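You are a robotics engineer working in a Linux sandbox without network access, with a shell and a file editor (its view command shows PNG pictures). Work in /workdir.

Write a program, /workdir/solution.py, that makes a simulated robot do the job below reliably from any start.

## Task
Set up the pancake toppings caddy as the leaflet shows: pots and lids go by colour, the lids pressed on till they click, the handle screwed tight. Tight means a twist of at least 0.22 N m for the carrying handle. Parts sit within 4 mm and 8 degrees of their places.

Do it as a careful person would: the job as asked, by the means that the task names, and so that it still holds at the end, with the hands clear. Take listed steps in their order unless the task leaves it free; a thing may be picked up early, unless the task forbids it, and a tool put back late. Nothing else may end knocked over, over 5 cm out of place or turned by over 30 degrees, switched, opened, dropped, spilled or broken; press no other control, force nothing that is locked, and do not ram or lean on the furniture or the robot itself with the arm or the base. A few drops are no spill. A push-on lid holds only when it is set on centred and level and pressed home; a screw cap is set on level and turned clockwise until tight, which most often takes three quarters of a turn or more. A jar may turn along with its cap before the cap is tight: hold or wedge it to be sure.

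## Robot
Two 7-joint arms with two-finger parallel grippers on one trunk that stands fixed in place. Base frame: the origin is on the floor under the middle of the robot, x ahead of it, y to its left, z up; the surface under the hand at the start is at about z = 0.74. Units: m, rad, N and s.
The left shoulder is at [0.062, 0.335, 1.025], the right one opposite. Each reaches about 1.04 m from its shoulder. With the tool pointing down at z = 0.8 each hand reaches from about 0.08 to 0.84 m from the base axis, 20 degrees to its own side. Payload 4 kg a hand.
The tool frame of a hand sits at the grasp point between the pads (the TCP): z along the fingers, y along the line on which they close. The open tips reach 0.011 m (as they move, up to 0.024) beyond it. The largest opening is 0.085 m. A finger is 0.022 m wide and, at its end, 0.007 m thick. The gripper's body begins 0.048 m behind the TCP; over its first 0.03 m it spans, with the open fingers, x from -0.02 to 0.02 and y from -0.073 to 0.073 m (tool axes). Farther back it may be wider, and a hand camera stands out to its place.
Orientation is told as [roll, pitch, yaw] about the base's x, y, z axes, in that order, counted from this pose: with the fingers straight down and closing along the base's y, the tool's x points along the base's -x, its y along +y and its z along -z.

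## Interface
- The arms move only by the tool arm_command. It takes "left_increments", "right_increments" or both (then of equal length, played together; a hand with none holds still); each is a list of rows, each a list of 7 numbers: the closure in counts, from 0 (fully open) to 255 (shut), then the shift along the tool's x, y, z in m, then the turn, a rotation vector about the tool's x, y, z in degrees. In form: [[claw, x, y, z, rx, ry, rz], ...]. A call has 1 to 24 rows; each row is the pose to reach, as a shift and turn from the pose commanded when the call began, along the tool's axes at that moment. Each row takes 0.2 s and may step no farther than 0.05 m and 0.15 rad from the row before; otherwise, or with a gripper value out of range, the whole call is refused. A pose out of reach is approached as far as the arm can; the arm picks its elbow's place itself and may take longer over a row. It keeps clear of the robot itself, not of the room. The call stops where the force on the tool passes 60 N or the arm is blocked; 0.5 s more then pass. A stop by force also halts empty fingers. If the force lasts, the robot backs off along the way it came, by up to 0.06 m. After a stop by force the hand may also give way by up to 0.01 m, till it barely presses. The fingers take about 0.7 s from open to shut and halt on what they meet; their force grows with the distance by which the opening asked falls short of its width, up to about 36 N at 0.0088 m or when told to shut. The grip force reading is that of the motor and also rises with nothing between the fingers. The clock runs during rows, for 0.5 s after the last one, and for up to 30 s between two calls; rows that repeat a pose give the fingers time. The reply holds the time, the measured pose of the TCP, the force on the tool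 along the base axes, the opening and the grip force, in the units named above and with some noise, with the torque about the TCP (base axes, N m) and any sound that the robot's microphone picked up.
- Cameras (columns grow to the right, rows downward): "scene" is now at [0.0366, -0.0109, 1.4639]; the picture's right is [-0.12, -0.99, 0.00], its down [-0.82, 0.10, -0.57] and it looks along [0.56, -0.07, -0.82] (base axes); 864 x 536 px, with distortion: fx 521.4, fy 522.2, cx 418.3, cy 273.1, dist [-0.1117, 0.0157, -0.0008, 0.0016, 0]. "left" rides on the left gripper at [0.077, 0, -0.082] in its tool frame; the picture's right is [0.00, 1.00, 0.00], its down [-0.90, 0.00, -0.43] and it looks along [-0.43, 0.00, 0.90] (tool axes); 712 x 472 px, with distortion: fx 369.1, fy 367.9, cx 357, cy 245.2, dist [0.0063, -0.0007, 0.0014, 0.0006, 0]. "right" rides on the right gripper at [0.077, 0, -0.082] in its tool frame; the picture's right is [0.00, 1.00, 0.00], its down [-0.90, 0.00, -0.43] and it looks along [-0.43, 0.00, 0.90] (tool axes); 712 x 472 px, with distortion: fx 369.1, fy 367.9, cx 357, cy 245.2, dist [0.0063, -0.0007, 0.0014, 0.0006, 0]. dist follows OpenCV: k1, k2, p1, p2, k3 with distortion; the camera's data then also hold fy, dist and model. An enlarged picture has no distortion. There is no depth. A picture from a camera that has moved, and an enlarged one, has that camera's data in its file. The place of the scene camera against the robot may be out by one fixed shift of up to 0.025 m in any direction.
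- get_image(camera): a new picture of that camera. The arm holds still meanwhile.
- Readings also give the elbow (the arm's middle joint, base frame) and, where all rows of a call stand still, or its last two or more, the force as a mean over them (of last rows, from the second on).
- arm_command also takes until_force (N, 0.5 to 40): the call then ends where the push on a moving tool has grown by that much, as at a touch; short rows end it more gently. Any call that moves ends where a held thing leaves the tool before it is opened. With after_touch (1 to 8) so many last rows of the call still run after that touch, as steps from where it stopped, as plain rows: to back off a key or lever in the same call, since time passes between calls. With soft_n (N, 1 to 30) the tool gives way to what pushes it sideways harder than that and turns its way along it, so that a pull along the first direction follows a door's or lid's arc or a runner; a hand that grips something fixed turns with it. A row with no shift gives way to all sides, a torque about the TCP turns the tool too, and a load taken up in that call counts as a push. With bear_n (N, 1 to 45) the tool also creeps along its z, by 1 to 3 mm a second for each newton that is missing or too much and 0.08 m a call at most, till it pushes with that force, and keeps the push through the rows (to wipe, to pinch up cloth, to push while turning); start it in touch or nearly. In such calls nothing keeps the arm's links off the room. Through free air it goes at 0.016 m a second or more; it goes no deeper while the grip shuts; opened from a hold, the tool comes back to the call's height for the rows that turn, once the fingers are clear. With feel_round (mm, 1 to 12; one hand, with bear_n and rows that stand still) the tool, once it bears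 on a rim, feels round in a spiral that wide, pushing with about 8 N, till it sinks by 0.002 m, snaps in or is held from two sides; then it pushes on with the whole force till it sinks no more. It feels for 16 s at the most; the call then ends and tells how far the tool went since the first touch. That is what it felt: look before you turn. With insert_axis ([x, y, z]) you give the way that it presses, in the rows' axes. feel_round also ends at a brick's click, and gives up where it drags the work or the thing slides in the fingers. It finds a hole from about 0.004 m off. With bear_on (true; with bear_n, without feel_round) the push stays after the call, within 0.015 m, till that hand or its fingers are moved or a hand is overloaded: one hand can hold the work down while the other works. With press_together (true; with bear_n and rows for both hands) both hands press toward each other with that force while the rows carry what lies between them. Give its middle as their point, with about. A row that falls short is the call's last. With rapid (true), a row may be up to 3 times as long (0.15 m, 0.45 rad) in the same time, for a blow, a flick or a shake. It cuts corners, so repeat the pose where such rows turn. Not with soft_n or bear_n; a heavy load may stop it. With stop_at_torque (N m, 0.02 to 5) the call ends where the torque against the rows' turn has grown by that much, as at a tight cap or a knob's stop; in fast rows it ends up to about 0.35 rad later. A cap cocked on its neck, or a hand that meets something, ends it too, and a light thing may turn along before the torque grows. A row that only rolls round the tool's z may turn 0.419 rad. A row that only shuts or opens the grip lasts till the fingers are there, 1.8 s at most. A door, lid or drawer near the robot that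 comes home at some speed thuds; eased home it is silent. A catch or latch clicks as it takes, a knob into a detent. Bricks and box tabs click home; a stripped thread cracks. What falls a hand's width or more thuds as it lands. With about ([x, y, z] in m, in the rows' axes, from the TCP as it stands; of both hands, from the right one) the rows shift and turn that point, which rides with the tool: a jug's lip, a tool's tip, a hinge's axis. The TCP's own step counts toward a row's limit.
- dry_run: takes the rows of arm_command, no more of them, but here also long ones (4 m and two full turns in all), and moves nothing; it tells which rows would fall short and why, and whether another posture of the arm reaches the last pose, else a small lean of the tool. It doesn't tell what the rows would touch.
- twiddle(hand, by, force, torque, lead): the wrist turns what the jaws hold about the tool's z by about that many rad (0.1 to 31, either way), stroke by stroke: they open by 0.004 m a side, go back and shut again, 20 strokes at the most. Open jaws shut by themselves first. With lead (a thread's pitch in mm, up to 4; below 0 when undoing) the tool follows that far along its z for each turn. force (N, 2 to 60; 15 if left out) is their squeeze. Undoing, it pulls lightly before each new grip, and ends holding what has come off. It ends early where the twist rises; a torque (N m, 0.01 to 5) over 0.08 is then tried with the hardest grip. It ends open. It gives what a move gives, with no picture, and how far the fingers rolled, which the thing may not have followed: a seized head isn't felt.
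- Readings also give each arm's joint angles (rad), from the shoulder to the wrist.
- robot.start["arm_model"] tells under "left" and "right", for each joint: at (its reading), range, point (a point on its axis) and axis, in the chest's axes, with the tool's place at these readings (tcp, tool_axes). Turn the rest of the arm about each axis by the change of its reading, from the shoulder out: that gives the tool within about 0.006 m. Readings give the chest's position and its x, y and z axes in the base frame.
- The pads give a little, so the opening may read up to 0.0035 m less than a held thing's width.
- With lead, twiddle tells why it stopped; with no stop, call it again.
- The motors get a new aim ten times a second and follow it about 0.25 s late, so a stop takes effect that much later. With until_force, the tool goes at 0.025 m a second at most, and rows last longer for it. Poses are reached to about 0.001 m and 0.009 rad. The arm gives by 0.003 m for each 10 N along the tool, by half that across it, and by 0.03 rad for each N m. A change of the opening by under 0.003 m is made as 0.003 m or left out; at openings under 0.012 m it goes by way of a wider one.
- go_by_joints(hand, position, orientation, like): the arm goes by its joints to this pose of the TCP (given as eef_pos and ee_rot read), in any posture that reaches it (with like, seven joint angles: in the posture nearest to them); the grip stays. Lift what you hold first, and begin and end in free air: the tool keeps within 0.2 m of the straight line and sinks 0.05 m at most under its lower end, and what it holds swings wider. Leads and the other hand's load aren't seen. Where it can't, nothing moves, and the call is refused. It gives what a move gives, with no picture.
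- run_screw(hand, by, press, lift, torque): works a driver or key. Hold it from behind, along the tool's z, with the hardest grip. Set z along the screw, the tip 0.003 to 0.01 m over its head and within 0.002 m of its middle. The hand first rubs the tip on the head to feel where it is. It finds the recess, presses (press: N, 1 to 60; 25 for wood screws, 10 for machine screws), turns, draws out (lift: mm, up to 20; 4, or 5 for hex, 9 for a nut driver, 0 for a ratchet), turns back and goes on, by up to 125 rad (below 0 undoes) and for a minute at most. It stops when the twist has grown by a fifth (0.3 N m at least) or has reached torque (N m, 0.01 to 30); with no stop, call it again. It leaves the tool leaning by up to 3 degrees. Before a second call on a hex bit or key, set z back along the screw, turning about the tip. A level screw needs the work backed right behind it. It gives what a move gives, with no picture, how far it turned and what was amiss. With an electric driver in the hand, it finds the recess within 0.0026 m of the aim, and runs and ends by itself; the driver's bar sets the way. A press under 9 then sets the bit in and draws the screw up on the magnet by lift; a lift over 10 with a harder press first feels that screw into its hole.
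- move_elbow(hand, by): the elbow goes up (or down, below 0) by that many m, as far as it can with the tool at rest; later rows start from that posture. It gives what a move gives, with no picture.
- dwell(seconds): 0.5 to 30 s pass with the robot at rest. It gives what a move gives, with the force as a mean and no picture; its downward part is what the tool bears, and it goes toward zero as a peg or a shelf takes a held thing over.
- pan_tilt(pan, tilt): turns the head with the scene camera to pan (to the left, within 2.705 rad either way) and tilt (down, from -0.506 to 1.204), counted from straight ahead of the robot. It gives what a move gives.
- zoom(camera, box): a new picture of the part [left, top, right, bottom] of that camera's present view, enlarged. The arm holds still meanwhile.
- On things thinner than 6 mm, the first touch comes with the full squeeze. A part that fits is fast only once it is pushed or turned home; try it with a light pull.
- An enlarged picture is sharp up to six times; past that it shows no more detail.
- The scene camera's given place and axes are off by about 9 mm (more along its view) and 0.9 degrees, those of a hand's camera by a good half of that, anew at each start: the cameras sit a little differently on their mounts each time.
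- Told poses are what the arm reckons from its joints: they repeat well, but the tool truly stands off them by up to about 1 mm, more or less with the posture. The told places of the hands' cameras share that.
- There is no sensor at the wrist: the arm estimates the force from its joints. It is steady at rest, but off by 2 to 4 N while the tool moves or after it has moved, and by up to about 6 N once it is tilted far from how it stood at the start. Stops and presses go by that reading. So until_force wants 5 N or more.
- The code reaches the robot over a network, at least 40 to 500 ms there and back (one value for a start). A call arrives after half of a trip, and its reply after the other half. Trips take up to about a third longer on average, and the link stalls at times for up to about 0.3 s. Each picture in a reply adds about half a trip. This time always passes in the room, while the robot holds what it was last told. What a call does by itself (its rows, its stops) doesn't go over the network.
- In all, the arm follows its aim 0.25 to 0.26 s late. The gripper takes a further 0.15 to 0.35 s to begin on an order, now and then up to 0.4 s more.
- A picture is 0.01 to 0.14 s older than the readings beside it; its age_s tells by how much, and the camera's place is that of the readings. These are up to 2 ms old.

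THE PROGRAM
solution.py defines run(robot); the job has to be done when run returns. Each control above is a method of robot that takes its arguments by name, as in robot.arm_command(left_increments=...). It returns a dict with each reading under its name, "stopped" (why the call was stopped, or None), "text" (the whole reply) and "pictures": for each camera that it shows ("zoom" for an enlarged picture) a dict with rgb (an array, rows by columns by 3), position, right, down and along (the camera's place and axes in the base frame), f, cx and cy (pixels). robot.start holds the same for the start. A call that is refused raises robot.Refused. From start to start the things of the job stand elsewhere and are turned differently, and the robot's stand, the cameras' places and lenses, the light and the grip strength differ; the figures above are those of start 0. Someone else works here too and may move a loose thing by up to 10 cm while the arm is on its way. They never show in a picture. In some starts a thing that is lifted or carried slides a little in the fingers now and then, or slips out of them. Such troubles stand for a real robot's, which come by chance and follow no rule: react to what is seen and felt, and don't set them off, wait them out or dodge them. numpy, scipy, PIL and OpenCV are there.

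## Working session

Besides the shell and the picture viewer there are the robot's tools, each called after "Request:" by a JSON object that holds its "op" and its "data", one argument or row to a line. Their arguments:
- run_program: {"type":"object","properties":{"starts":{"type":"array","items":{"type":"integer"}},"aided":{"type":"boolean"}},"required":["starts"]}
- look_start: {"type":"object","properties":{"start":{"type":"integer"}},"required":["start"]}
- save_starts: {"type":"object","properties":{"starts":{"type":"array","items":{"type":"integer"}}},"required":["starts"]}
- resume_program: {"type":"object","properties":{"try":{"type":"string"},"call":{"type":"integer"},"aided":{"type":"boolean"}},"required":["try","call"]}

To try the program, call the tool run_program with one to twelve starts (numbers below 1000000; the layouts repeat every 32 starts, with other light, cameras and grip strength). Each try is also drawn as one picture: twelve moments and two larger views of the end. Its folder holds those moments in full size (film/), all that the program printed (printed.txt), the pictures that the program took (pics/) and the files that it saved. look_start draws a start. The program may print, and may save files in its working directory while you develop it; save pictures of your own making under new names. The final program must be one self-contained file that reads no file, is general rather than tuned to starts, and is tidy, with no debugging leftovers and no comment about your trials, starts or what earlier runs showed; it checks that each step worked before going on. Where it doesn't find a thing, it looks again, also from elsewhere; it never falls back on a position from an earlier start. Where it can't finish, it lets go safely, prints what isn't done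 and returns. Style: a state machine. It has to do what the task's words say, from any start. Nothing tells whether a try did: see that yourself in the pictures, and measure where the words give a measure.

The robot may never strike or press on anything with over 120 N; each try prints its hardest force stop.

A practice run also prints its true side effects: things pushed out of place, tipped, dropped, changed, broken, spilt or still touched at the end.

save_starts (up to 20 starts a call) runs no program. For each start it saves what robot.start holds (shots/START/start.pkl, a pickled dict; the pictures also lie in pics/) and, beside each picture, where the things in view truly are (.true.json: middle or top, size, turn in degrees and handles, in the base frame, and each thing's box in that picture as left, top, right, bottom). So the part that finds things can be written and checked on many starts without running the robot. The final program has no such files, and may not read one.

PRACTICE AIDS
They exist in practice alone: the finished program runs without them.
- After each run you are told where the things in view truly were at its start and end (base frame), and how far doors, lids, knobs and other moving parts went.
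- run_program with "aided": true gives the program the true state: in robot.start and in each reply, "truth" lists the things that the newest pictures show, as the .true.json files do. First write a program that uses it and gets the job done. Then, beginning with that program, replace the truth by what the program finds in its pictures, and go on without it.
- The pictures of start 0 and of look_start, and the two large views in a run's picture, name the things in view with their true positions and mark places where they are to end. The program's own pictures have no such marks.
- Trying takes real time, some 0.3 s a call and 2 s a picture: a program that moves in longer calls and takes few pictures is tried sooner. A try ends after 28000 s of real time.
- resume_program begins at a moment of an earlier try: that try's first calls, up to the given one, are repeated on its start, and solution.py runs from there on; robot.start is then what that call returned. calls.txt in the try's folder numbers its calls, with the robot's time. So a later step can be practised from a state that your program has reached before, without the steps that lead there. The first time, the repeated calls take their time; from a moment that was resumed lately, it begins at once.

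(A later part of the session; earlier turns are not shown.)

```bash
cd /workdir && cat src/70_job.py
```

```text
# --------------------------------------------------------------------------------------
# The job.
# --------------------------------------------------------------------------------------

HOVER = 0.07
SQUEEZE = 0.009
MOVED_AT_MOST = 0.14
TIGHT_TORQUE = 0.33
THREAD_PITCH_MM = 1.25
PRESS_LIMIT = 52
TROUBLES_PER_PART = 7


class State(enum.Enum):
    """Each state names the method of `Job` that works it and returns the next state."""

    CALIBRATE = "calibrate"
    SURVEY = "survey"
    CHOOSE = "choose"
    APPROACH = "approach"
    GRASP = "grasp"
    CARRY = "carry"
    INSERT = "insert"
    SCREW = "screw"
    PRESS = "press"
    RELEASE = "release"
    INSPECT = "inspect"
    RECOVER = "recover"
    GIVE_UP = "give_up"
    END = None


class Job:
    def __init__(self, robot):
        self.link = Link(robot)
        self.arms = [Arm(self.link, name) for name in ("left", "right")]
        self.head = Head(self.link, self.arms)
        self.table = Table()
        self.calibrated = False
        self.part = None        # the part being worked on
        self.plan = None        # its present move
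        self.held = None        # its pose in the tool frame while it is in the hand
        self.held_as_seen = None
        self.troubles = Counter()

    def run(self):
        state = State.CALIBRATE
        while state is not State.END:
            try:
                state = getattr(self, state.value)()
            except Trouble as trouble:
                print(f"{self.part.name if self.part else state.value}: {trouble}")
                self.troubles[self.part] += 1
                if state is State.GIVE_UP:
                    break
                state = State.RECOVER if self.troubles[self.part] < TROUBLES_PER_PART else State.GIVE_UP
        missing = [part.name for part in self.table.parts if not part.done]
        print("Not done: " + ", ".join(missing) if missing else "The caddy is set up.")

    # ---- States ----

    def calibrate(self):
        """Learns how each camera really sits on its mount, from things on the table."""
        table = self.table
        for arm in self.arms:
            arm.unfold()
        self.head.face(0)
        wide = self.head.look()
        for thing in table.search_order:
            table.put_best(thing, wide)
        seen, measured = {thing: thing.where for thing in table.landmarks()}, []
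        if not seen:
            raise Trouble("nothing is in sight")
        for arm in self.arms:
            target = min(seen, key=lambda part: length(part.middle[:2] - (0.5, 0.28 * arm.side)) - part.model.radius)
            measured += calibrate_hand(arm, self.views_of(arm, target.middle, (0.34, 0.32, 0.29, 0.27, 0.26), 0.06), table)
        calibrate_head(wide, table, {thing: seen[thing] for thing in measured})
        self.calibrated = True
        return State.SURVEY

    def survey(self):
        """Finds everything that is not in the caddy yet."""
        self.park()
        wide = self.head.look()
        for thing in self.table.search_order:
            if not (thing.place and self.table.confirm(thing, [wide], 0.02) and thing.model.radius > 0.06):
                self.locate(thing, wide)
        return State.CHOOSE

    def choose(self):
        """Takes up the easiest part of the leaflet's next step."""
        table = self.table
        waiting = [part for part in table.parts if not part.done]
        if not waiting:
            return State.INSPECT
        self.part = waiting[0]
        self.review()
        step = sorted((part for part in waiting if part.step == waiting[0].step), key=lambda part: part.middle[0])
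        plans = ((part, plan_transfer(table, self.arms, part)) for part in step)
        self.part, self.plan = next(((part, plan) for part, plan in plans if plan), (self.part, None))
        if not self.plan:
            raise Trouble("no grip gets it to its place")
        if self.plan.goal.holder and table.marker(self.plan.goal.holder) is table.cooler:
            self.sight(self.plan.arm, table.cooler)
        return State.APPROACH

    def approach(self):
        """Hovers over the part and measures it; plans anew if it is not where it was thought to be."""
        table, part = self.table, self.part
        if tilt_of(part.where) > 0.5:
            self.sight(self.plan.arm, part)
            self.replan()
        for _ in range(4):
            arm, grip, planned = self.plan.arm, self.plan.grip, part.where
            arm.opening = grip.width + grip.slack
            self.go(arm, arm.in_reach(shift(z=HOVER) @ self.grip_pose()))
            self.measure(table.marker(part), [arm.look()])
            if apart(part.where, planned) < 0.008 and room_for(arm, grip, self.grip_pose(), table.solids(part)) > 0.001:
                return State.GRASP
            self.replan()
        raise Trouble("it does not stay in one place")

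    def grasp(self):
        table, part, arm, grip = self.table, self.part, self.plan.arm, self.plan.grip
        tool, marker, from_above = self.grip_pose(), table.marker(part), arm.view
        arm.move([arm.in_reach(shift(z=HOVER - 0.01) @ tool)])
        if arm.feel(arm.in_reach(shift(z=0.03) @ tool), tool):
            raise Trouble("the fingers touched something on the way down")
        arm.settle(tool)
        if not table.confirm(marker, [arm.look()], 0.004):
            raise Trouble("it is no longer between the fingers")
        table.confirm(marker, [from_above, arm.view], 0.002)
        arm.set_opening(grip.width - SQUEEZE)
        if not arm.grips(grip.width):
            raise Trouble(f"the fingers shut to {arm.gap * 1000:.0f} mm")
        # The pads centre the part and square it up; only its place along them is taken from the pictures.
        along, _, depth = place_of(inverse(arm.tool) @ self.grip_pose())
        self.held = shift(along, 0, depth) @ inverse(grip.tool)
        self.held_as_seen = self.seen_in_hand(self.held).where
        arm.rise(part.entry if part.holder else 0.025)
        return State.CARRY

    def carry(self):
        """Brings the part over its goal and lines it up there."""
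        part, arm, goal = self.part, self.plan.arm, self.plan.goal
        part.place = None
        self.go(arm, self.goal_pose(self.entry()))
        for _ in range(3):
            aim = self.goal_pose(self.entry())
            self.check_hold()
            self.measure_hold()
            if goal.holder:
                self.measure_holder(arm.view.behind(part.model.at(arm.tool @ self.held)))
            self.go(arm, self.goal_pose(self.entry()))
            if apart(aim, self.goal_pose(self.entry())) < 0.002:
                break
        arm.settle(self.goal_pose(self.entry()))
        return State.INSERT

    def insert(self):
        """Lowers the part by feel; the height at which it stops tells whether it went in."""
        part, arm, seated = self.part, self.plan.arm, self.plan.goal.holder is not None
        for _ in range(3):
            if not arm.feel(shift(z=-self.height() - 0.014) @ arm.tool):
                raise Trouble("it met nothing at its place")
            sunk = arm.lean(0.006 if seated else 0.004)
            self.check_hold()
            if self.height() < (part.play if seated else 0.008):
                if self.plan.final and part.model is HANDLE:
                    return State.SCREW
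                return State.PRESS if self.plan.final and part.model in LIDS.values() else State.RELEASE
            if seated and sunk < 0.005:
                arm.command([arm.tool] * 2, bear_n=8, feel_round=3, insert_axis=(-arm.tool[2, :3]).tolist())
        raise Trouble(f"it stopped {self.height() * 1000:.0f} mm above its place")

    def screw(self):
        """Turns the handle down the post till the twist reaches the tight torque."""
        arm = self.plan.arm
        self.part.place, self.held = self.plan.goal, None
        for _ in range(4):
            reply = self.link.call("twiddle", hand=arm.name, by=25, force=20, torque=TIGHT_TORQUE, lead=THREAD_PITCH_MM)
            if "torque asked for" in (reply["stopped"] or ""):
                return State.RELEASE
        raise Trouble("it does not get tight")

    def press(self):
        """Presses the lid harder and harder till it clicks."""
        arm = self.plan.arm
        arm.heard = ""
        arm.lean(0.004, until=lambda: "snap" in arm.heard or arm.reading("ft_force")[2] > PRESS_LIMIT)
        if "snap" not in arm.heard:
            raise Trouble("it did not click")
        return State.RELEASE

    def release(self):
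        """Lets go and rises; the pack and the deck, which can sit askew, are looked at as well."""
        table, part, arm, goal = self.table, self.part, self.plan.arm, self.plan.goal
        arm.set_opening(max(arm.gap, self.plan.grip.width + min(self.plan.grip.slack, 0.010)))
        part.place, self.held = goal, None
        arm.rise(HOVER)
        if self.plan.final and part.model in (ICE_PACK, DECK):
            table.confirm(table.cooler, [arm.look()], 0.004) if part.model is ICE_PACK else arm.look()
            fit = table.fit(part, [arm.view], goal.where, 0.008)
            if not part.shows_in(fit):
                part.place = None
                raise Trouble("it is not in its place")
            if apart(fit.where, goal.where) > (0.003 if part.model is ICE_PACK else 0.01):
                part.place = Place(table.cooler, inverse(table.cooler.where) @ fit.where)
                raise Trouble("it sits askew")
            if part is table.deck:
                table.seat_deck(fit.where)
        part.done = self.plan.final
        return State.CHOOSE

    def inspect(self):
        """With the hands clear, looks once more at what shows of the finished caddy."""
        self.park()
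        return State.END

    def recover(self):
        """Gets clear after a trouble; goes on with the part if it is still in the hand, else looks for it."""
        if not self.calibrated:
            return State.CALIBRATE
        if not self.plan:
            return State.SURVEY
        part, arm = self.part, self.plan.arm
        if self.held is not None and arm.grips(self.plan.grip.width):
            arm.rise(np.clip(self.entry() - self.height(), 0.01, 0.08))
            part.place = None
            self.replan(set_down=self.troubles[part] % 2 == 0)
            return State.CARRY
        self.held = None
        if arm.tool[2, 3] < TABLE + 0.16:
            arm.set_opening(min(max(arm.gap + 0.008, self.plan.grip.width + self.plan.grip.slack), FULL_OPENING))
            arm.rise(HOVER)
        self.plan = None
        if not part.place or not part.holder:
            part.place = None
        return State.SURVEY

    def give_up(self):
        """Sets down what is in the hand and gets the hands clear."""
        if self.held is not None:
            arm = self.plan.arm
            with contextlib.suppress(Trouble):
                arm.rise(0.05)
                self.replan(set_down=True)
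                self.go(arm, self.goal_pose(self.entry()))
            arm.feel(shift(z=TABLE + 0.02 - arm.tool[2, 3]) @ arm.tool)
            arm.set_opening(self.plan.grip.width + self.plan.grip.slack)
            self.held = None
            arm.rise(HOVER)
        self.park()
        return State.END

    # ---- The present move ----

    def replan(self, set_down=False):
        held = None if self.held is None else (self.plan.arm, self.plan.grip._replace(tool=inverse(self.held)))
        plan = plan_transfer(self.table, self.arms, self.part, held, set_down)
        if not plan:
            raise Trouble("no grip gets it to its place")
        self.plan = plan

    def entry(self):
        return self.part.entry if self.plan.goal.holder else 0.02

    def grip_pose(self):
        return self.part.where @ self.plan.way @ self.plan.grip.tool

    def goal_pose(self, height):
        """The tool's pose with the held part that high above its goal."""
        return shift(z=height) @ self.plan.goal.where @ inverse(self.held)

    def height(self):
        return (self.plan.arm.tool @ self.held - self.plan.goal.where)[2, 3]

    def check_hold(self):
        if not self.plan.arm.grips(self.plan.grip.width):
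            raise Trouble("it slipped out of the fingers")

    def seen_in_hand(self, guess):
        """The part's pose in the tool frame, as it shows in a new picture."""
        arm = self.plan.arm
        view = arm.look().of_carrier().behind(arm.hand.fingers.solids)
        spin = 0.05 if self.part.model is DECK else 0
        return Fit(self.part.model, guess, (0.004, 0, 0.004, 0, 0.05, spin), np.eye(4)).refine([view], 0.008)

    def measure_hold(self):
        """Follows the part if it has slid or swung between the pads since it was last seen there."""
        fit = self.seen_in_hand(self.held_as_seen)
        slide = fit.where @ inverse(self.held_as_seen)
        points = moved(self.held, self.part.model.points)
        if self.part.model is not SPOON and self.part.shows_in(fit) and abs(moved(slide, points) - points).max() > 0.0015:
            self.held, self.held_as_seen = slide @ self.held, fit.where

    def measure_holder(self, view):
        """Measures what the part is to go into, past the part; by the head if the part hides too much."""
        table = self.table
        marker = table.marker(self.plan.goal.holder)
        if self.part is not table.deck and table.confirm(marker, [view], 0.004):
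            return
        carried = self.part.model.at(self.plan.arm.tool @ self.held)
        fit = table.fit(marker, [self.head.zoom(marker.middle, marker.model.radius).behind(carried)], marker.where, 0.004)
        if fit.in_sight > 30 and not marker.shows_in(fit):
            raise Trouble(f"the {marker.name} is not where it was")

    # ---- Moving and looking ----

    def go(self, arm, goal):
        """Moves the hand, with what it holds, by a clear way; the other hand goes home first."""
        self.park(but=arm)
        self.travel(arm, goal)

    def travel(self, arm, goal):
        body = hand_model(round(1000 * max(arm.gap, arm.opening))).skin
        if self.held is not None and arm is self.plan.arm:
            body = np.vstack([body, moved(self.held, self.part.model.skin)])
        arm.move(route(arm, goal, body, self.table.solids()))

    def park(self, but=None):
        for arm in self.arms:
            if arm is not but and apart(arm.tool, arm.home) > 0.03:
                self.travel(arm, arm.home)
            if arm is not but and arm.is_contorted():
                arm.unfold()

    def views_of(self, arm, point, distances, margin=0.025):
        """Pictures of a point by the hand's camera, from as many sides as there are distances."""
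        views, used = [], []
        for distance in distances:
            tools = (tool for farther in (0, 0.04, 0.09)
                     for tool in viewpoints(arm, point, distance + farther, used, self.table.solids(), margin))
            tool = next(tools, None)
            if tool is None:
                raise Trouble(f"the {arm.name} hand finds no place to look from")
            self.go(arm, tool)
            used.append(tool)
            views.append(arm.look())
        return views

    def measure(self, thing, views):
        """Measures the thing in the views; searches them if someone has moved it."""
        if not (self.table.confirm(thing, views, min(thing.model.radius / 4, 0.02))
                or self.table.seek(thing, views, thing.middle, MOVED_AT_MOST)):
            raise Trouble(f"the {thing.name} is not where it was")

    def sight(self, arm, thing):
        """Measures the thing closely, from two sides."""
        views = self.views_of(arm, thing.middle, [0.15 + 0.7 * thing.model.radius] * 2)
        if not (tilt_of(thing.where) > 0.5 and self.table.seek(thing, views, thing.middle, 0.04)):
            self.measure(thing, views)

    def locate(self, thing, wide):
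        """Searches the whole table: in the head's picture, then with the hands' cameras."""
        table = self.table
        thing.place = None
        guesses = [moved(fit.where, thing.model.middle) for fit in table.candidates(thing, [wide])[:3]]
        for guess in guesses:
            if table.seek(thing, [self.head.zoom(guess, thing.model.radius + 0.04)], guess, 0.04):
                return
        for spot in guesses + [np.array([x, y, TABLE]) for x in (0.75, 0.45) for y in (0.3, 0.05, -0.2, -0.45)]:
            arm = self.arms[int(spot[1] < 0)]
            with contextlib.suppress(Trouble):
                if table.seek(thing, self.views_of(arm, spot, (0.3, 0.3), margin=0.05), spot, 0.2):
                    return
        raise Trouble(f"the {thing.name} is nowhere to be seen")

    def review(self):
        """Glances over the table and follows the loose things that someone has moved."""
        table, wide = self.table, self.head.look()
        for thing in table.search_order:
            if thing.place and not thing.holder and table.marker(thing) is thing:
                fit = table.fit(thing, [wide], thing.where, 0.008)
                if fit.in_sight > 20 and fit.support < 0.6 * thing.enough:
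                    table.seek(thing, [self.head.zoom(thing.middle, MOVED_AT_MOST + thing.model.radius)],
                               thing.middle, MOVED_AT_MOST)


def run(robot):
    Job(robot).run()
```

```bash
cd /workdir && cat dev/debug.py dev/show.sh dev/replay.py dev/cal.py dev/lib.py dev/slides.py
```

```text
# ---- development hooks ----
import pickle, time, traceback
np.set_printoptions(precision=4, suppress=True, linewidth=200)
_LOG = open("log.txt", "w", buffering=1); _REC = open("replies.pkl", "wb"); _G = {"n": 0, "truth": {}, "job": None}
_NAMES = {"cooler": "marble cooler", "deck": "caddy deck", "ice pack": "ice pack", "spoon": "topping spoon", "red pot": "cranberry pot",
          "green pot": "chives pot", "yellow pot": "apple sauce pot", "blue pot": "sour cream pot", **{c + " lid": c + " pot lid" for c in CORNERS}}
def log(*a): print("%d|%.0f" % (_G["n"], _G["job"].link.readings["clock"] if _G["job"] else 0), *a, file=_LOG)
def mm(x): return "(" + " ".join("%.1f" % (v * 1000) for v in x) + ")"
def delta(a, b): return mm(place_of(b) - place_of(a)) + "%.1fd" % np.degrees(length(to_step(inverse(a) @ b)[3:]))
def terr(thing, where):
    ts = _G["truth"].get(_NAMES.get(thing.name))
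    if not ts or tilt_of(where) > 0.3: return ""
    t = min(ts, key=lambda t: length(np.array(t["centre"][:2]) - where[:2, 3]))
    return "T" + mm(np.r_[where[:2, 3] - t["centre"][:2], where[2, 3] - t["foot_top_z"][0]]) + ("" if thing.model.round else "%.1fd" % (np.degrees(wrapped(2 * (bearing(where[:2, 0]) - np.radians(t["yaw"])))) / 2))
def _strip(r): return {**r, "pictures": {k: {a: b for a, b in p.items() if a != "rgb"} for k, p in (r.get("pictures") or {}).items()}}
_call = Link.call
def _logged_call(self, control, **k):
    _G["n"] += 1
    try: r = _call(self, control, **k)
    except Trouble:
        pickle.dump((control, k, None), _REC); raise
    pickle.dump((control, k, _strip(r)), _REC); _REC.flush()
    if r.get("pictures") and r.get("truth"):
        _G["truth"] = {}
        for t in r["truth"]: _G["truth"].setdefault(t["name"], []).append(t)
    heard = r["text"].partition("heard:")[2].strip()[:60]
    st = r.get("stopped")
    if control == "twiddle": log("   twiddle", r.get("fingers rolled"), r.get("strokes"), st, r[k["hand"] + "_eef_pos"], r[k["hand"] + "_wrist_torque"])
    elif st or heard or "feel_round" in k: log("   ", control, "STOP" if st else "", "touch" if st and "as much as was asked" in st else st or "", heard, r["text"].partition("first touch:")[2][:32].replace("\n", " ") + r["text"][:0] if "feel_round" in k else "")
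    return r
Link.call = _logged_call
def _wrap(cls, name, after):
    f = getattr(cls, name)
    def g(self, *a, **k):
        r = f(self, *a, **k); after(self, r, *a, **k); return r
    setattr(cls, name, g)
_fit = Table.fit
def _logged_fit(self, thing, views, where, spread):
    f = _fit(self, thing, views, where, spread)
    import sys
    who = sys._getframe(1).f_code.co_name
    if who in ("confirm", "release", "measure_holder", "inspect") or who == "review" and f.support < 0.6 * thing.enough and f.in_sight > 20:
        log("  fit", who[:4], thing.name, "%.2f/%d" % (f.support, f.in_sight), delta(where, f.where), terr(thing, f.where))
    return f
Table.fit = _logged_fit
def _cands(self, r, thing, views, around=None, radius=None):
    import sys
    if sys._getframe(2).f_code.co_name != "calibrate_hand": log("  cand", thing.name, radius, *["%.2f/%d@%s%s" % (f.support, f.in_sight, mm(f.where[:2, 3]), terr(thing, f.where) if i == 0 else "") for i, f in enumerate(r[:3])])
_wrap(Table, "candidates", _cands)
def _mount(camera): return "[" + " ".join("%.2f" % (v * 1000) for v in to_step(camera.mount)) + "]"
_ch = calibrate_hand
def calibrate_hand(arm, views, table):
    r = _ch(arm, views, table); log("  calib True", _mount(arm.camera), *[t.name + terr(t, t.where) for t in r]); return r
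_chd = calibrate_head
def calibrate_head(view, table, seen):
    _chd(view, table, seen); log("  calib True", _mount(view.camera))
def _state(name):
    f = getattr(Job, name)
    def g(self):
        _G["job"] = self; t0 = time.process_time(); p = self.plan
        extra = ""
        if name == "approach":
            t = self.grip_pose(); extra = "%s cost %.1f w%.0f yaw %.0f lean %.0f final %s from %s to %s" % (p.arm.name, p.cost, p.grip.width * 1000, np.degrees(wrapped(yaw_and_lean(t)[0])), np.degrees(lean_of(t)), p.final, mm(self.part.middle), mm(place_of(p.goal.where)))
        if name in ("carry",): extra = "held " + delta(inverse(p.grip.tool), self.held) + " gap %.1f" % (p.arm.gap * 1000)
        if name in ("release", "screw", "press") and self.held is not None: extra = "at " + delta(p.goal.where, p.arm.tool @ self.held) + " F%s" % p.arm.reading("ft_force")
        log(name.upper(), self.part.name if self.part else "", extra)
        try: return f(self)
        except Trouble as e:
            log("TROUBLE", e); raise
        finally:
            if time.process_time() - t0 > 8: log("  cpu %.0f" % (time.process_time() - t0))
    setattr(Job, name, g)
for _s in State:
    if _s.value: _state(_s.value)
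_mh = Job.measure_hold
def _logged_mh(self):
    h = self.held; _mh(self)
    if h is not self.held: log("  SLID", delta(h, self.held))
    log("  hold", terr(self.part, self.plan.arm.tool @ self.held))
Job.measure_hold = _logged_mh
_wrap(Job, "seen_in_hand", lambda self, r, guess: log("  inhand %.2f/%d" % (r.support, r.in_sight), delta(guess, r.where)))
_wrap(Arm, "lean", lambda self, r, *a, **k: log("  lean sank %.1f" % (r * 1000), "h %.1f" % (_G["job"].height() * 1000) if _G["job"].held is not None else ""))
_run = run
def run(robot):
    pickle.dump(_strip(robot.start), _REC)
    try: _run(robot)
    except Exception:
        log("CRASH", traceback.format_exc()); raise
    log("END")
#!/bin/bash
# show.sh run from to [grep -v pattern]
awk -F'|' -v a=$2 -v b=$3 '$1+0>=a && $1+0<=b' /workdir/runs/$1/log.txt | grep -vE "${4:-CHOOSE|GRASP|INSERT|STOP touch|cpu}" | sed -E 's/^([0-9]+)\|[0-9]+ +/\1 /; s/fit conf/c/' | cut -c1-150
"""replay.py run_dir : exec helpers; load(run) -> calls list; view(run,n) -> View with the calibration of that run"""
exec(open('/workdir/dev/lib.py').read())
import re
class Run:
    def __init__(s,name):
        s.d='/workdir/runs/'+name; f=open(s.d+'/replies.pkl','rb'); s.start=pickle.load(f); s.calls=[None]
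        while True:
            try: s.calls.append(pickle.load(f))
            except Exception: break
        s.log=open(s.d+'/log.txt').read(); m=re.findall(r'calib True \[([^\]]*)\]',s.log)[-3:]
        s.cams={}
        for i,k in enumerate(('left','right','scene')):
            p=dict(s.start['pictures'][k],rgb=cv2.imread(s.d+f'/pics/000_{k}.png')[...,::-1])
            s.cams[k]=Camera(p,told_frame(p) if i==2 else toolpose(s.start,k))
            if len(m)==3: s.cams[k].mount=from_step(np.array(m[i].split(),float)/1000)
        s.cams['zoom']=s.cams.get('scene')
        s.files=dict(zip(s.looks(),sorted((f for f in glob.glob(s.d+'/pics/*.png') if '/000_' not in f),key=lambda f:int(os.path.basename(f).split('_')[0]))))
    def reply(s,n):
        r=dict(s.calls[n][2]); r['pictures']={k:dict(p,rgb=cv2.imread(s.files[n])[...,::-1].copy()) for k,p in r['pictures'].items()}
        return r
    def tool(s,n,h):
        while h+'_eef_pos' not in s.calls[n][2]: n-=1
        return toolpose(s.calls[n][2],h),s.calls[n][2][h+'_finger_gap']
    def view(s,n):
        r=s.reply(n); k,p=list(r['pictures'].items())[0]; scr=[]; t=told_frame(p)
        if k in('left','right'):
            t,g=s.tool(n,k); scr=hand_model(round(g*1000)).fingers.at(t)
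        return View(p,s.cams[k],t,scr)
    def truth(s,n): return truth_of(s.calls[n][2].get('truth',[]))
    def looks(s,a=0,b=10**6): return [n for n in range(max(a,1),min(b,len(s.calls))) if s.calls[n][0] in('get_image','zoom')]
exec(open('/workdir/dev/replay.py').read())
STARTS=[1,3,4,5,9,10,14,15]
def load(s):
    R=Run(f'013_start{s}')
    R.sets={m[0]:[R.view(n) for n in R.looks(int(m[1])+(m[0]!="head"),int(m[2]))] for m in re.findall(r'SET (\w+) (\d+) (\d+)',R.log)}
    R.table=truth_table(s)[0]
    return R
def copy_places(t): return {th:th.place for th in t.things}
def restore(t,p):
    for th in t.things: th.place=p[th]
def polish(camera,views,table,things,rounds=(0.003,0.0015,0.001),z=0.0005):
    fits=[Fit(th.model,th.where,np.array([.02,.02,z,0,0,.1])) for th in things]
    for reach in rounds:
        for th,f in zip(things,fits):
            f.traces=[(v,trace(v.behind(table.solids(th)),f.outlines,f.frame,reach)) for v in views if v.shows(v.project(th.middle),-60)]
            f.traces=[(v,e) for v,e in f.traces if e.found.sum()>10]
        adjust(fits,reach,camera)
    return fits
def err_at(a,b):
    """mm error of working points (camera frame), along the plane across the tool axis, between two mounts"""
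    P=np.array([(0,0,.13),(0,0,.2),(.08,0,.2),(-.08,0,.2),(0,-.07,.2),(0,.06,.2)])
    return np.linalg.norm(moved(a,P)-moved(b,P),axis=1).mean()*1000
def calibrated(s):
    R=load(s); C=pickle.load(open('/workdir/dev/mounts3.pkl','rb'))
    for h in('left','right','scene'): R.cams[h].mount=C[s,h]
    return R
import pickle,glob,json,sys,os
sys.path.insert(0,'/workdir/dev')
from mont import mont
for _f in sorted(glob.glob('/workdir/src/*.py')): exec(compile(open(_f).read(),_f,'exec'))
from scipy.optimize import least_squares
np.set_printoptions(precision=4,suppress=True,linewidth=200)
def yaw_of(w): return bearing(w[:2,0])
def pic(r): return list(r['pictures'].values())[0]
def bgr(v,g=170): return np.clip(v.rgb*g,0,255).astype(np.uint8)[...,::-1].copy()
def draw(v,items,reach=0.002,k=2,crop=None,g=170):
    im=cv2.resize(bgr(v,g),None,fx=k,fy=k,interpolation=cv2.INTER_CUBIC); allp=[]
    for outlines,where in items:
        t=trace(v,outlines,where,reach); pp=v.project(moved(where,t.points)); allp+=list(pp)
        for a,b,f in zip(pp,t.pixels,t.found):
            if f: cv2.circle(im,tuple(((b+0.5)*k*16-8).astype(int)),16,(0,255,0),-1,cv2.LINE_AA,4)
            cv2.circle(im,tuple(((a+0.5)*k*16-8).astype(int)),12,(255,0,255) if f else (0,0,255),-1,cv2.LINE_AA,4)
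    if crop and allp:
        lo=np.maximum(np.min(allp,0)-crop,0)*k; hi=(np.max(allp,0)+crop)*k; im=im[int(lo[1]):int(hi[1]),int(lo[0]):int(hi[0])]
    return im
def paramfit(make,x0,views,reaches=(0.004,0.002,0.001,0.001)):
    """make(x)->(outlines,where); coordinate fit by distance of found pixels to hulls"""
    x=np.array(x0,float)
    for reach in reaches:
        ol,w=make(x); obs=[]
        for v in views:
            for i,o in enumerate(ol):
                if o.colour is None: continue
                sub=[p if j==i else p._replace(colour=None) for j,p in enumerate(ol)]
                t=trace(v,sub,w,reach); obs.append((v,i,t.pixels[t.found]))
        def res(x):
            ol,w=make(x); out=[]
            for v,i,px in obs:
                if len(px)==0: continue
                c,_=v.hull(moved(w,ol[i].points)); n,_=outward_normals(c)
                out.append((px@n.T-np.sum(c*n,1)).max(1)*apart(v.frame,w)/v.focal[0]*1000)
            return np.concatenate(out+[(x-np.array(x0))*30])
        s=least_squares(res,x,loss='cauchy',f_scale=reach*300,x_scale=0.001,diff_step=None,jac='3-point' if 0 else (lambda x: np.array([(res(x+e)-res(x-e))/2e-4 for e in np.eye(len(x))*1e-4]).T),max_nfev=8); x=s.x
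    print('n',len(s.fun),'mad mm',np.median(np.abs(s.fun)))
    return x
def toolpose(r,h): return pose(r[h+'_eef_pos'],Rotation.from_euler('xyz',r[h+'_ee_rot']).as_matrix()@FINGERS_DOWN)
def rectify(v,where,lo,hi,z,res=0.00025,axes=(0,1,2),grid=0.01,g=170):
    xs=np.arange(lo[0],hi[0],res); ys=np.arange(hi[1],lo[1],-res); X,Y=np.meshgrid(xs,ys)
    P=np.zeros(X.shape+(3,)); P[...,axes[0]]=X; P[...,axes[1]]=Y; P[...,axes[2]]=z
    px=v.project(moved(where,P)).astype(np.float32)
    im=np.clip(cv2.remap(v.rgb,px[...,0],px[...,1],cv2.INTER_CUBIC)*g,0,255).astype(np.uint8)[...,::-1].copy()
    if grid:
        o=im.copy()
        for x in np.arange(np.ceil(lo[0]/grid),hi[0]/grid)*grid:
            u=int(round((x-lo[0])/res)); cv2.line(o,(u,0),(u,len(ys)),(255,255,0),1); cv2.putText(im,f'{x*1000:.0f}',(u+1,len(ys)-3),0,0.35,(0,0,255),1)
        for y in np.arange(np.ceil(lo[1]/grid),hi[1]/grid)*grid:
            u=int(round((hi[1]-y)/res)); cv2.line(o,(0,u),(len(xs),u),(255,255,0),1); cv2.putText(im,f'{y*1000:.0f}',(0,u-1),0,0.35,(0,0,255),1)
        im=cv2.addWeighted(im,0.7,o,0.3,0)
    return im
NAMES={'red':'cranberry','green':'chives','yellow':'apple sauce','blue':'sour cream'}
def truth_of(lst):
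    truth={}
    for t in lst: truth.setdefault(t['name'],[]).append(level(t['centre'][:2]+[t['foot_top_z'][0]],np.radians(t['yaw'])))
    return truth
def survey(s,calibrate=True):
    d=f'/workdir/runs/00{5 if 1<=s<=8 else 6}_start{s}'
    r=pickle.load(open(d+'/scene.pkl','rb')); p=pic(r); cam=Camera(p,told_frame(p)); v=View(p,cam,told_frame(p),[]); T=truth_of(r['truth'])
    zp=json.load(open(d+'/pics/006_zoom.json')); zp['rgb']=cv2.imread(d+'/pics/006_zoom.png')[...,::-1]; z=View(zp,cam,told_frame(zp),[])
    if calibrate:
        th=[(LIDS[c],T[c+' pot lid'][0]) for c in NAMES if c+' pot lid' in T]+[(DECK,T['caddy deck'][0])]+[(ICE_PACK,w) for w in T['ice pack']]
        fits=[]
        for m,w in th:
            g=Fit(m,w,np.array([.03,.03,.001,0,0,.03*(not m.round)])).refine([v],.035)
            if g.support>0.5: f=Fit(m,w,np.zeros(6)); f.traces=g.traces; fits.append(f)
        adjust(fits,0.04,cam)
    return v,z,T
class FakeRobot:
    class Refused(Exception): pass
    def __init__(s,n): s.start=pickle.load(open(f'/workdir/shots/{n}/start.pkl','rb'))
def truth_table(s):
    """Table filled from truth (handle, leaflet from the pictures)"""
    v,z,T=survey(s); t=Table()
    t.put(t.cooler,T['marble cooler'][0]); t.put(t.deck,T['caddy deck'][0])
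    sp=T['topping spoon']; r=sp[0].copy(); r[:3,3]=np.mean([place_of(w) for w in sp],0); r[2,3]=TABLE; t.put(t.rack,r)
    for p,w in zip(t.parts[:2],T['ice pack']): t.put(p,w)
    for p in t.parts:
        c=p.name.split()[0]
        if p.name.endswith('pot'): t.put(p,T[NAMES[c]+' pot'][0])
        if p.name.endswith('lid'): t.put(p,T[c+' pot lid'][0])
    t.put(t.leaflet,t.candidates(t.leaflet,[v])[0].where)
    t.put(t.parts[3],pickle.load(open('/workdir/dev/handles.pkl','rb'))[s])
    return t,v,z,T

def set_tool(arm,tool,opening=None):
    r=arm.link.readings; r[arm.name+'_eef_pos']=place_of(tool).tolist(); r[arm.name+'_ee_rot']=Rotation.from_matrix(tool[:3,:3]@FINGERS_DOWN).as_euler('xyz').tolist()
    q=list(r[arm.name+'_joint angles']); q[6]=arm.posture(tool).twist; r[arm.name+'_joint angles']=q
    if opening is not None: r[arm.name+'_finger_gap']=opening
def desc(tool): return 'y%.0f/l%.0f'%(np.degrees(wrapped(yaw_and_lean(tool)[0])),np.degrees(lean_of(tool)))
exec(open('/workdir/dev/replay.py').read())
TN={"deck": "caddy deck", "ice pack": "ice pack", "spoon": "topping spoon", "red pot": "cranberry pot","green pot": "chives pot", "yellow pot": "apple sauce pot", "blue pot": "sour cream pot",'handle':'carrying handle', **{c + " lid": c + " pot lid" for c in CORNERS}}
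for name in sys.argv[1:]:
    R=Run(name); L=R.log.split('\n'); h=None; ev=[]
    for l in L:
        m=re.match(r'(\d+)\|\d+ APPROACH (.*) (left|right) cost',l)
        if m: h=m[3]
        m=re.match(r'(\d+)\|\d+ (CARRY|RELEASE|TROUBLE|INSERT) (.*?)( held| at |$)',l)
        if m: ev.append((int(m[1]),m[2],m[3].strip(),h))
    for (a,k,part,h),(b,*_) in zip(ev,ev[1:]):
        if k!='CARRY': continue
        rows=[]; first=None
        for n in range(a-2,b+2):
            r=R.calls[n][2]
            if not r or not r.get('pictures'): continue
            t,g=R.tool(n,h); ts=[x for x in r.get('truth',[]) if x['name']==TN[part]]
            if not ts: continue
            x=min(ts,key=lambda x:length(np.array(x['centre'])-place_of(t)))
            v=np.r_[moved(inverse(t),x['centre'])*1000,x['yaw']-np.degrees(yaw_and_lean(t)[0]),(x['foot_top_z'][1]-x['foot_top_z'][0])*1000]
            if first is None: first=v
            d=v-first; d[3]=(d[3]+180)%360-180
            if np.abs(d).max()>1.6: rows.append('%d:%s'%(n,np.round(d,1)))
        if rows: print(name,part,a,*rows[:2])
print(x)
```

```bash
cd /workdir && ls runs/014_start1 runs/014_start1/film && wc -l runs/014_start*/printed.txt && tail -n 80 runs/014_start1/printed.txt | cut -c1-220
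```

```text
runs/014_start1:
calls.txt
film
film.png
log.txt
pics
printed.txt
replies.pkl
solution.py

runs/014_start1/film:
00_0s.png
01_76s.png
02_113s.png
03_223s.png
04_338s.png
05_580s.png
06_651s.png
07_771s.png
08_836s.png
09_922s.png
10_947s.png
11_1000s.png
   8 runs/014_start1/printed.txt
   9 runs/014_start10/printed.txt
  10 runs/014_start4/printed.txt
   8 runs/014_start6/printed.txt
  35 total
spoon: the spoon rack is not where it was
spoon: the spoon rack is not where it was
spoon: the spoon rack is not where it was
spoon: the deck is not where it was
spoon: the spoon rack is not where it was
spoon: the spoon rack is not where it was
spoon: the deck is not where it was
Not done: spoon, spoon, spoon
```

```bash
cd /workdir && grep -n "APPROACH spoon" runs/014_start1/log.txt | head -2; dev/show.sh 014_start1 0 1000 'xxx' | grep -n "" | sed -n '1,5p'; awk '/APPROACH spoon/{p=1} p' runs/014_start1/log.txt | cut -c1-190 | head -120
```

```text
307:441|771 APPROACH spoon left cost 1.2 w11 yaw -81 lean 0 final True from (728.8 441.5 809.5) to (419.9 -63.2 754.0)
323:469|818 APPROACH spoon left cost 1.3 w11 yaw -81 lean 0 final True from (737.0 390.9 809.5) to (491.7 -90.8 754.0)
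1:0 CALIBRATE  
2:4 cand leaflet None 0.72/180@(822.0 -23.9) 0.63/180@(806.6 -27.3) 0.61/180@(829.5 -22.5)
3:4 cand deck None 0.67/190@(498.5 360.0)T(9.5 7.0 0.0)-0.9d 0.24/192@(492.0 351.6) 0.17/201@(484.1 -408.5)
4:4 cand spoon rack None 0.94/71@(758.0 375.5) 0.90/71@(759.1 368.0) 0.71/70@(763.9 335.3)
5:4 cand cooler None 0.63/408@(499.8 7.7)T(9.8 -2.3 0.0)-0.4d 0.62/408@(500.6 10.0) 0.56/409@(498.4 10.5)
441|771 APPROACH spoon left cost 1.2 w11 yaw -81 lean 0 final True from (728.8 441.5 809.5) to (419.9 -63.2 754.0)
445|783   fit conf spoon rack 0.60/156 (0.2 1.2 0.0)0.1d 
445|783   cand spoon rack 0.14 0.67/153@(740.6 366.0) 0.51/142@(743.0 350.1) 0.43/175@(744.6 339.8)
445|783 GRASP spoon 
452|792   fit conf spoon rack 0.67/102 (0.3 0.3 0.0)0.0d 
452|792   fit conf spoon rack 0.68/247 (-0.1 -0.1 0.0)0.0d 
454|793   inhand 0.85/27 (-5.8 -0.0 -2.0)2.1d
455|795 CARRY spoon held (0.1 0.0 -0.6)0.0d gap 10.8
458|804   inhand 0.30/40 (12.0 0.0 1.2)4.8d
458|804   hold T(0.7 2.6 0.3)-0.2d
458|804   fit conf deck 0.98/168 (-0.7 0.3 -0.0)0.2d T(-0.4 0.8 -0.5)-0.2d
463|809 INSERT spoon 
464|813     arm_command STOP touch  
466|815   lean sank 5.2 h 0.7
466|815 RELEASE spoon at (1.1 1.0 0.7)0.3d F[ 1.7 -0.6  1.8]
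468|818 CHOOSE spoon 
469|818 APPROACH spoon left cost 1.3 w11 yaw -81 lean 0 final True from (737.0 390.9 809.5) to (491.7 -90.8 754.0)
472|826   fit conf spoon rack 0.59/167 (0.3 1.1 0.0)0.1d 
472|826   cand spoon rack 0.14 0.60/164@(741.5 364.0) 0.58/167@(741.1 367.3) 0.31/180@(747.6 325.9)
472|826 TROUBLE the spoon rack is not where it was
472|826 RECOVER spoon 
472|826 SURVEY spoon 
475|834   fit conf leaflet 0.88/181 (-0.5 -0.2 0.0)0.2d 
475|834   fit conf spoon rack 0.94/66 (-0.8 0.7 -0.0)0.1d 
475|834   fit conf cooler 0.38/73 (9.8 -6.2 0.0)0.4d T(9.4 -4.3 -0.0)-0.6d
475|834   cand cooler None 0.38/413@(494.7 -5.2)T(4.7 -15.2 0.0)0.4d 0.13/309@(258.2 -637.6) 0.12/347@(273.3 -609.1)
476|834   cand cooler 0.04 0.41/752@(493.3 21.4)T(3.3 11.4 -0.0)-0.1d
476|834 CHOOSE spoon 
477|834 APPROACH spoon left cost 1.3 w11 yaw -81 lean 0 final True from (736.2 391.6 809.5) to (495.6 -81.2 754.0)
480|844   fit conf spoon rack 0.58/163 (1.3 -2.3 0.0)0.0d 
480|844   cand spoon rack 0.14 0.58/166@(740.9 366.9) 0.38/187@(745.7 335.2) 0.44/165@(736.3 397.0)
480|844 TROUBLE the spoon rack is not where it was
480|844 RECOVER spoon 
480|844 SURVEY spoon 
483|851   fit conf leaflet 0.92/181 (-0.3 -0.2 0.0)0.2d 
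483|851   fit conf spoon rack 0.97/66 (-0.1 0.1 -0.0)0.0d 
483|851   fit conf cooler 0.41/61 (9.0 -1.9 0.0)1.2d T(12.4 9.5 -0.0)1.1d
483|851 CHOOSE spoon 
484|851 APPROACH spoon left cost 1.3 w11 yaw -81 lean 0 final True from (736.2 391.6 809.5) to (506.8 -83.1 754.0)
487|859   fit conf spoon rack 0.52/168 (-0.2 5.7 0.0)0.0d 
487|859   cand spoon rack 0.14 0.59/164@(741.0 364.3) 0.33/180@(747.4 322.5) 0.31/163@(753.5 288.1)
487|859 TROUBLE the spoon rack is not where it was
487|859 RECOVER spoon 
487|859 SURVEY spoon 
490|867   fit conf leaflet 0.92/181 (0.0 0.1 0.0)0.1d 
490|867   fit conf spoon rack 0.97/66 (0.1 0.1 -0.0)0.0d 
490|867   fit conf cooler 0.31/104 (7.8 19.4 0.0)0.6d T(20.2 28.9 -0.0)0.5d
490|867   cand cooler None 0.41/417@(490.0 27.1)T(0.0 17.1 -0.0)-1.4d 0.14/328@(258.8 -627.4) 0.13/345@(271.6 -609.2)
491|867   cand cooler 0.04 0.42/750@(493.4 21.3)T(3.4 11.3 -0.0)-0.1d 0.43/750@(493.4 21.3)
491|867 CHOOSE spoon 
492|867 APPROACH spoon left cost 1.3 w11 yaw -81 lean 0 final True from (736.3 391.8 809.5) to (495.5 -81.4 754.0)
495|876   fit conf spoon rack 0.61/167 (0.5 -0.1 0.0)0.1d 
495|876 GRASP spoon 
502|884   fit conf spoon rack 0.71/132 (0.1 -0.3 0.0)0.0d 
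502|884   fit conf spoon rack 0.66/297 (0.2 -1.2 0.0)0.0d 
504|886   inhand 0.77/26 (-4.2 0.0 -4.1)0.5d
505|888 CARRY spoon held (-1.2 0.0 -0.5)0.0d gap 10.8
508|896   inhand 0.20/46 (16.1 0.0 3.3)6.0d
508|896   hold T(0.0 3.6 -0.3)-0.2d
508|896   fit conf deck 0.30/147 (1.3 2.1 0.0)0.1d T(4.7 12.4 -0.5)-0.2d
509|896   fit meas deck 0.38/308 (0.1 -0.4 -0.0)0.2d T(3.5 9.9 -0.5)0.0d
509|896 TROUBLE the deck is not where it was
509|896 RECOVER spoon 
510|898 CARRY spoon held (0.0 0.0 0.0)0.0d gap 10.8
513|907   inhand 0.97/35 (7.1 -0.0 1.7)2.2d
513|907   hold T(-0.1 -3.1 0.2)-0.0d
513|907   fit conf spoon rack 0.44/64 (-0.8 1.6 -0.0)0.2d 
514|907   fit meas spoon rack 0.86/231 (-2.2 0.6 -0.0)0.1d 
519|912 INSERT spoon 
520|916     arm_command STOP touch  
522|918   lean sank 0.0 h -0.3
522|918 RELEASE spoon at (-0.3 0.3 -0.3)0.4d F[-0.8 -0.3  0.6]
524|921 CHOOSE spoon 
525|921 APPROACH spoon left cost 1.2 w11 yaw -81 lean 0 final True from (729.5 439.6 809.5) to (495.5 -81.4 754.0)
527|924   fit conf spoon rack 0.56/163 (-0.4 0.5 0.0)0.1d 
527|924   cand spoon rack 0.14 0.57/163@(740.4 366.1) 0.33/171@(748.1 316.1) 0.31/140@(753.9 281.5)
527|924 TROUBLE the spoon rack is not where it was
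527|924 RECOVER spoon 
527|924 SURVEY spoon 
530|931   fit conf leaflet 0.90/181 (-0.0 -0.1 0.0)0.1d 
530|931   fit conf spoon rack 0.94/66 (-1.1 1.2 -0.0)0.1d 
530|931   fit conf cooler 0.44/61 (9.6 -2.2 0.0)0.9d T(13.0 9.1 -0.0)0.8d
530|931 CHOOSE spoon 
531|931 APPROACH spoon left cost 1.2 w11 yaw -81 lean 0 final True from (728.2 440.8 809.5) to (506.7 -83.5 754.0)
534|939   fit conf spoon rack 0.46/153 (3.2 -16.3 0.0)0.0d 
534|939   cand spoon rack 0.14 0.57/161@(740.8 363.9) 0.41/180@(744.7 339.0) 0.35/111@(760.4 249.9)
534|939 TROUBLE the spoon rack is not where it was
534|939 RECOVER spoon 
534|939 SURVEY spoon 
537|947   fit conf leaflet 0.91/181 (-0.1 0.0 0.0)0.1d 
537|947   fit conf spoon rack 0.92/66 (0.1 0.0 -0.0)0.1d 
537|947   fit conf cooler 0.31/104 (7.2 18.5 0.0)0.2d T(20.1 27.6 -0.0)0.6d
537|947   cand cooler None 0.41/417@(490.5 27.2)T(0.5 17.2 -0.0)-1.4d 0.15/276@(841.0 -624.5) 0.13/327@(258.8 -627.4)
538|947   cand cooler 0.04 0.41/750@(493.3 21.4)T(3.3 11.4 -0.0)-0.1d
538|947 CHOOSE spoon 
539|947 APPROACH spoon left cost 1.2 w11 yaw -81 lean 0 final True from (728.4 440.8 809.5) to (495.5 -81.3 754.0)
542|956   fit conf spoon rack 0.51/138 (2.9 -14.2 0.0)0.1d 
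542|956   cand spoon rack 0.14 0.65/144@(740.6 365.9) 0.43/167@(744.6 339.6) 0.32/142@(753.4 285.1)
542|956 GRASP spoon 
549|964   fit conf spoon rack 0.74/99 (0.0 0.6 0.0)0.1d 
549|964   fit conf spoon rack 0.68/244 (-0.0 -0.1 0.0)0.0d 
551|966   inhand 0.74/27 (-6.3 -0.0 -1.5)2.2d
552|968 CARRY spoon held (0.0 0.0 0.4)0.0d gap 10.8
555|976   inhand 0.16/45 (16.6 -0.0 3.7)6.0d
555|976   hold T(0.3 2.5 0.1)-0.2d
555|976   fit conf deck 0.36/145 (2.5 4.1 0.0)0.1d T(5.7 14.5 -0.5)-0.2d
556|976   fit meas deck 0.35/310 (0.4 -0.2 -0.0)0.1d T(3.7 10.2 -0.5)0.0d
556|976 TROUBLE the deck is not where it was
556|976 GIVE_UP spoon 
560|990     arm_command STOP touch  
564|1000 END
```

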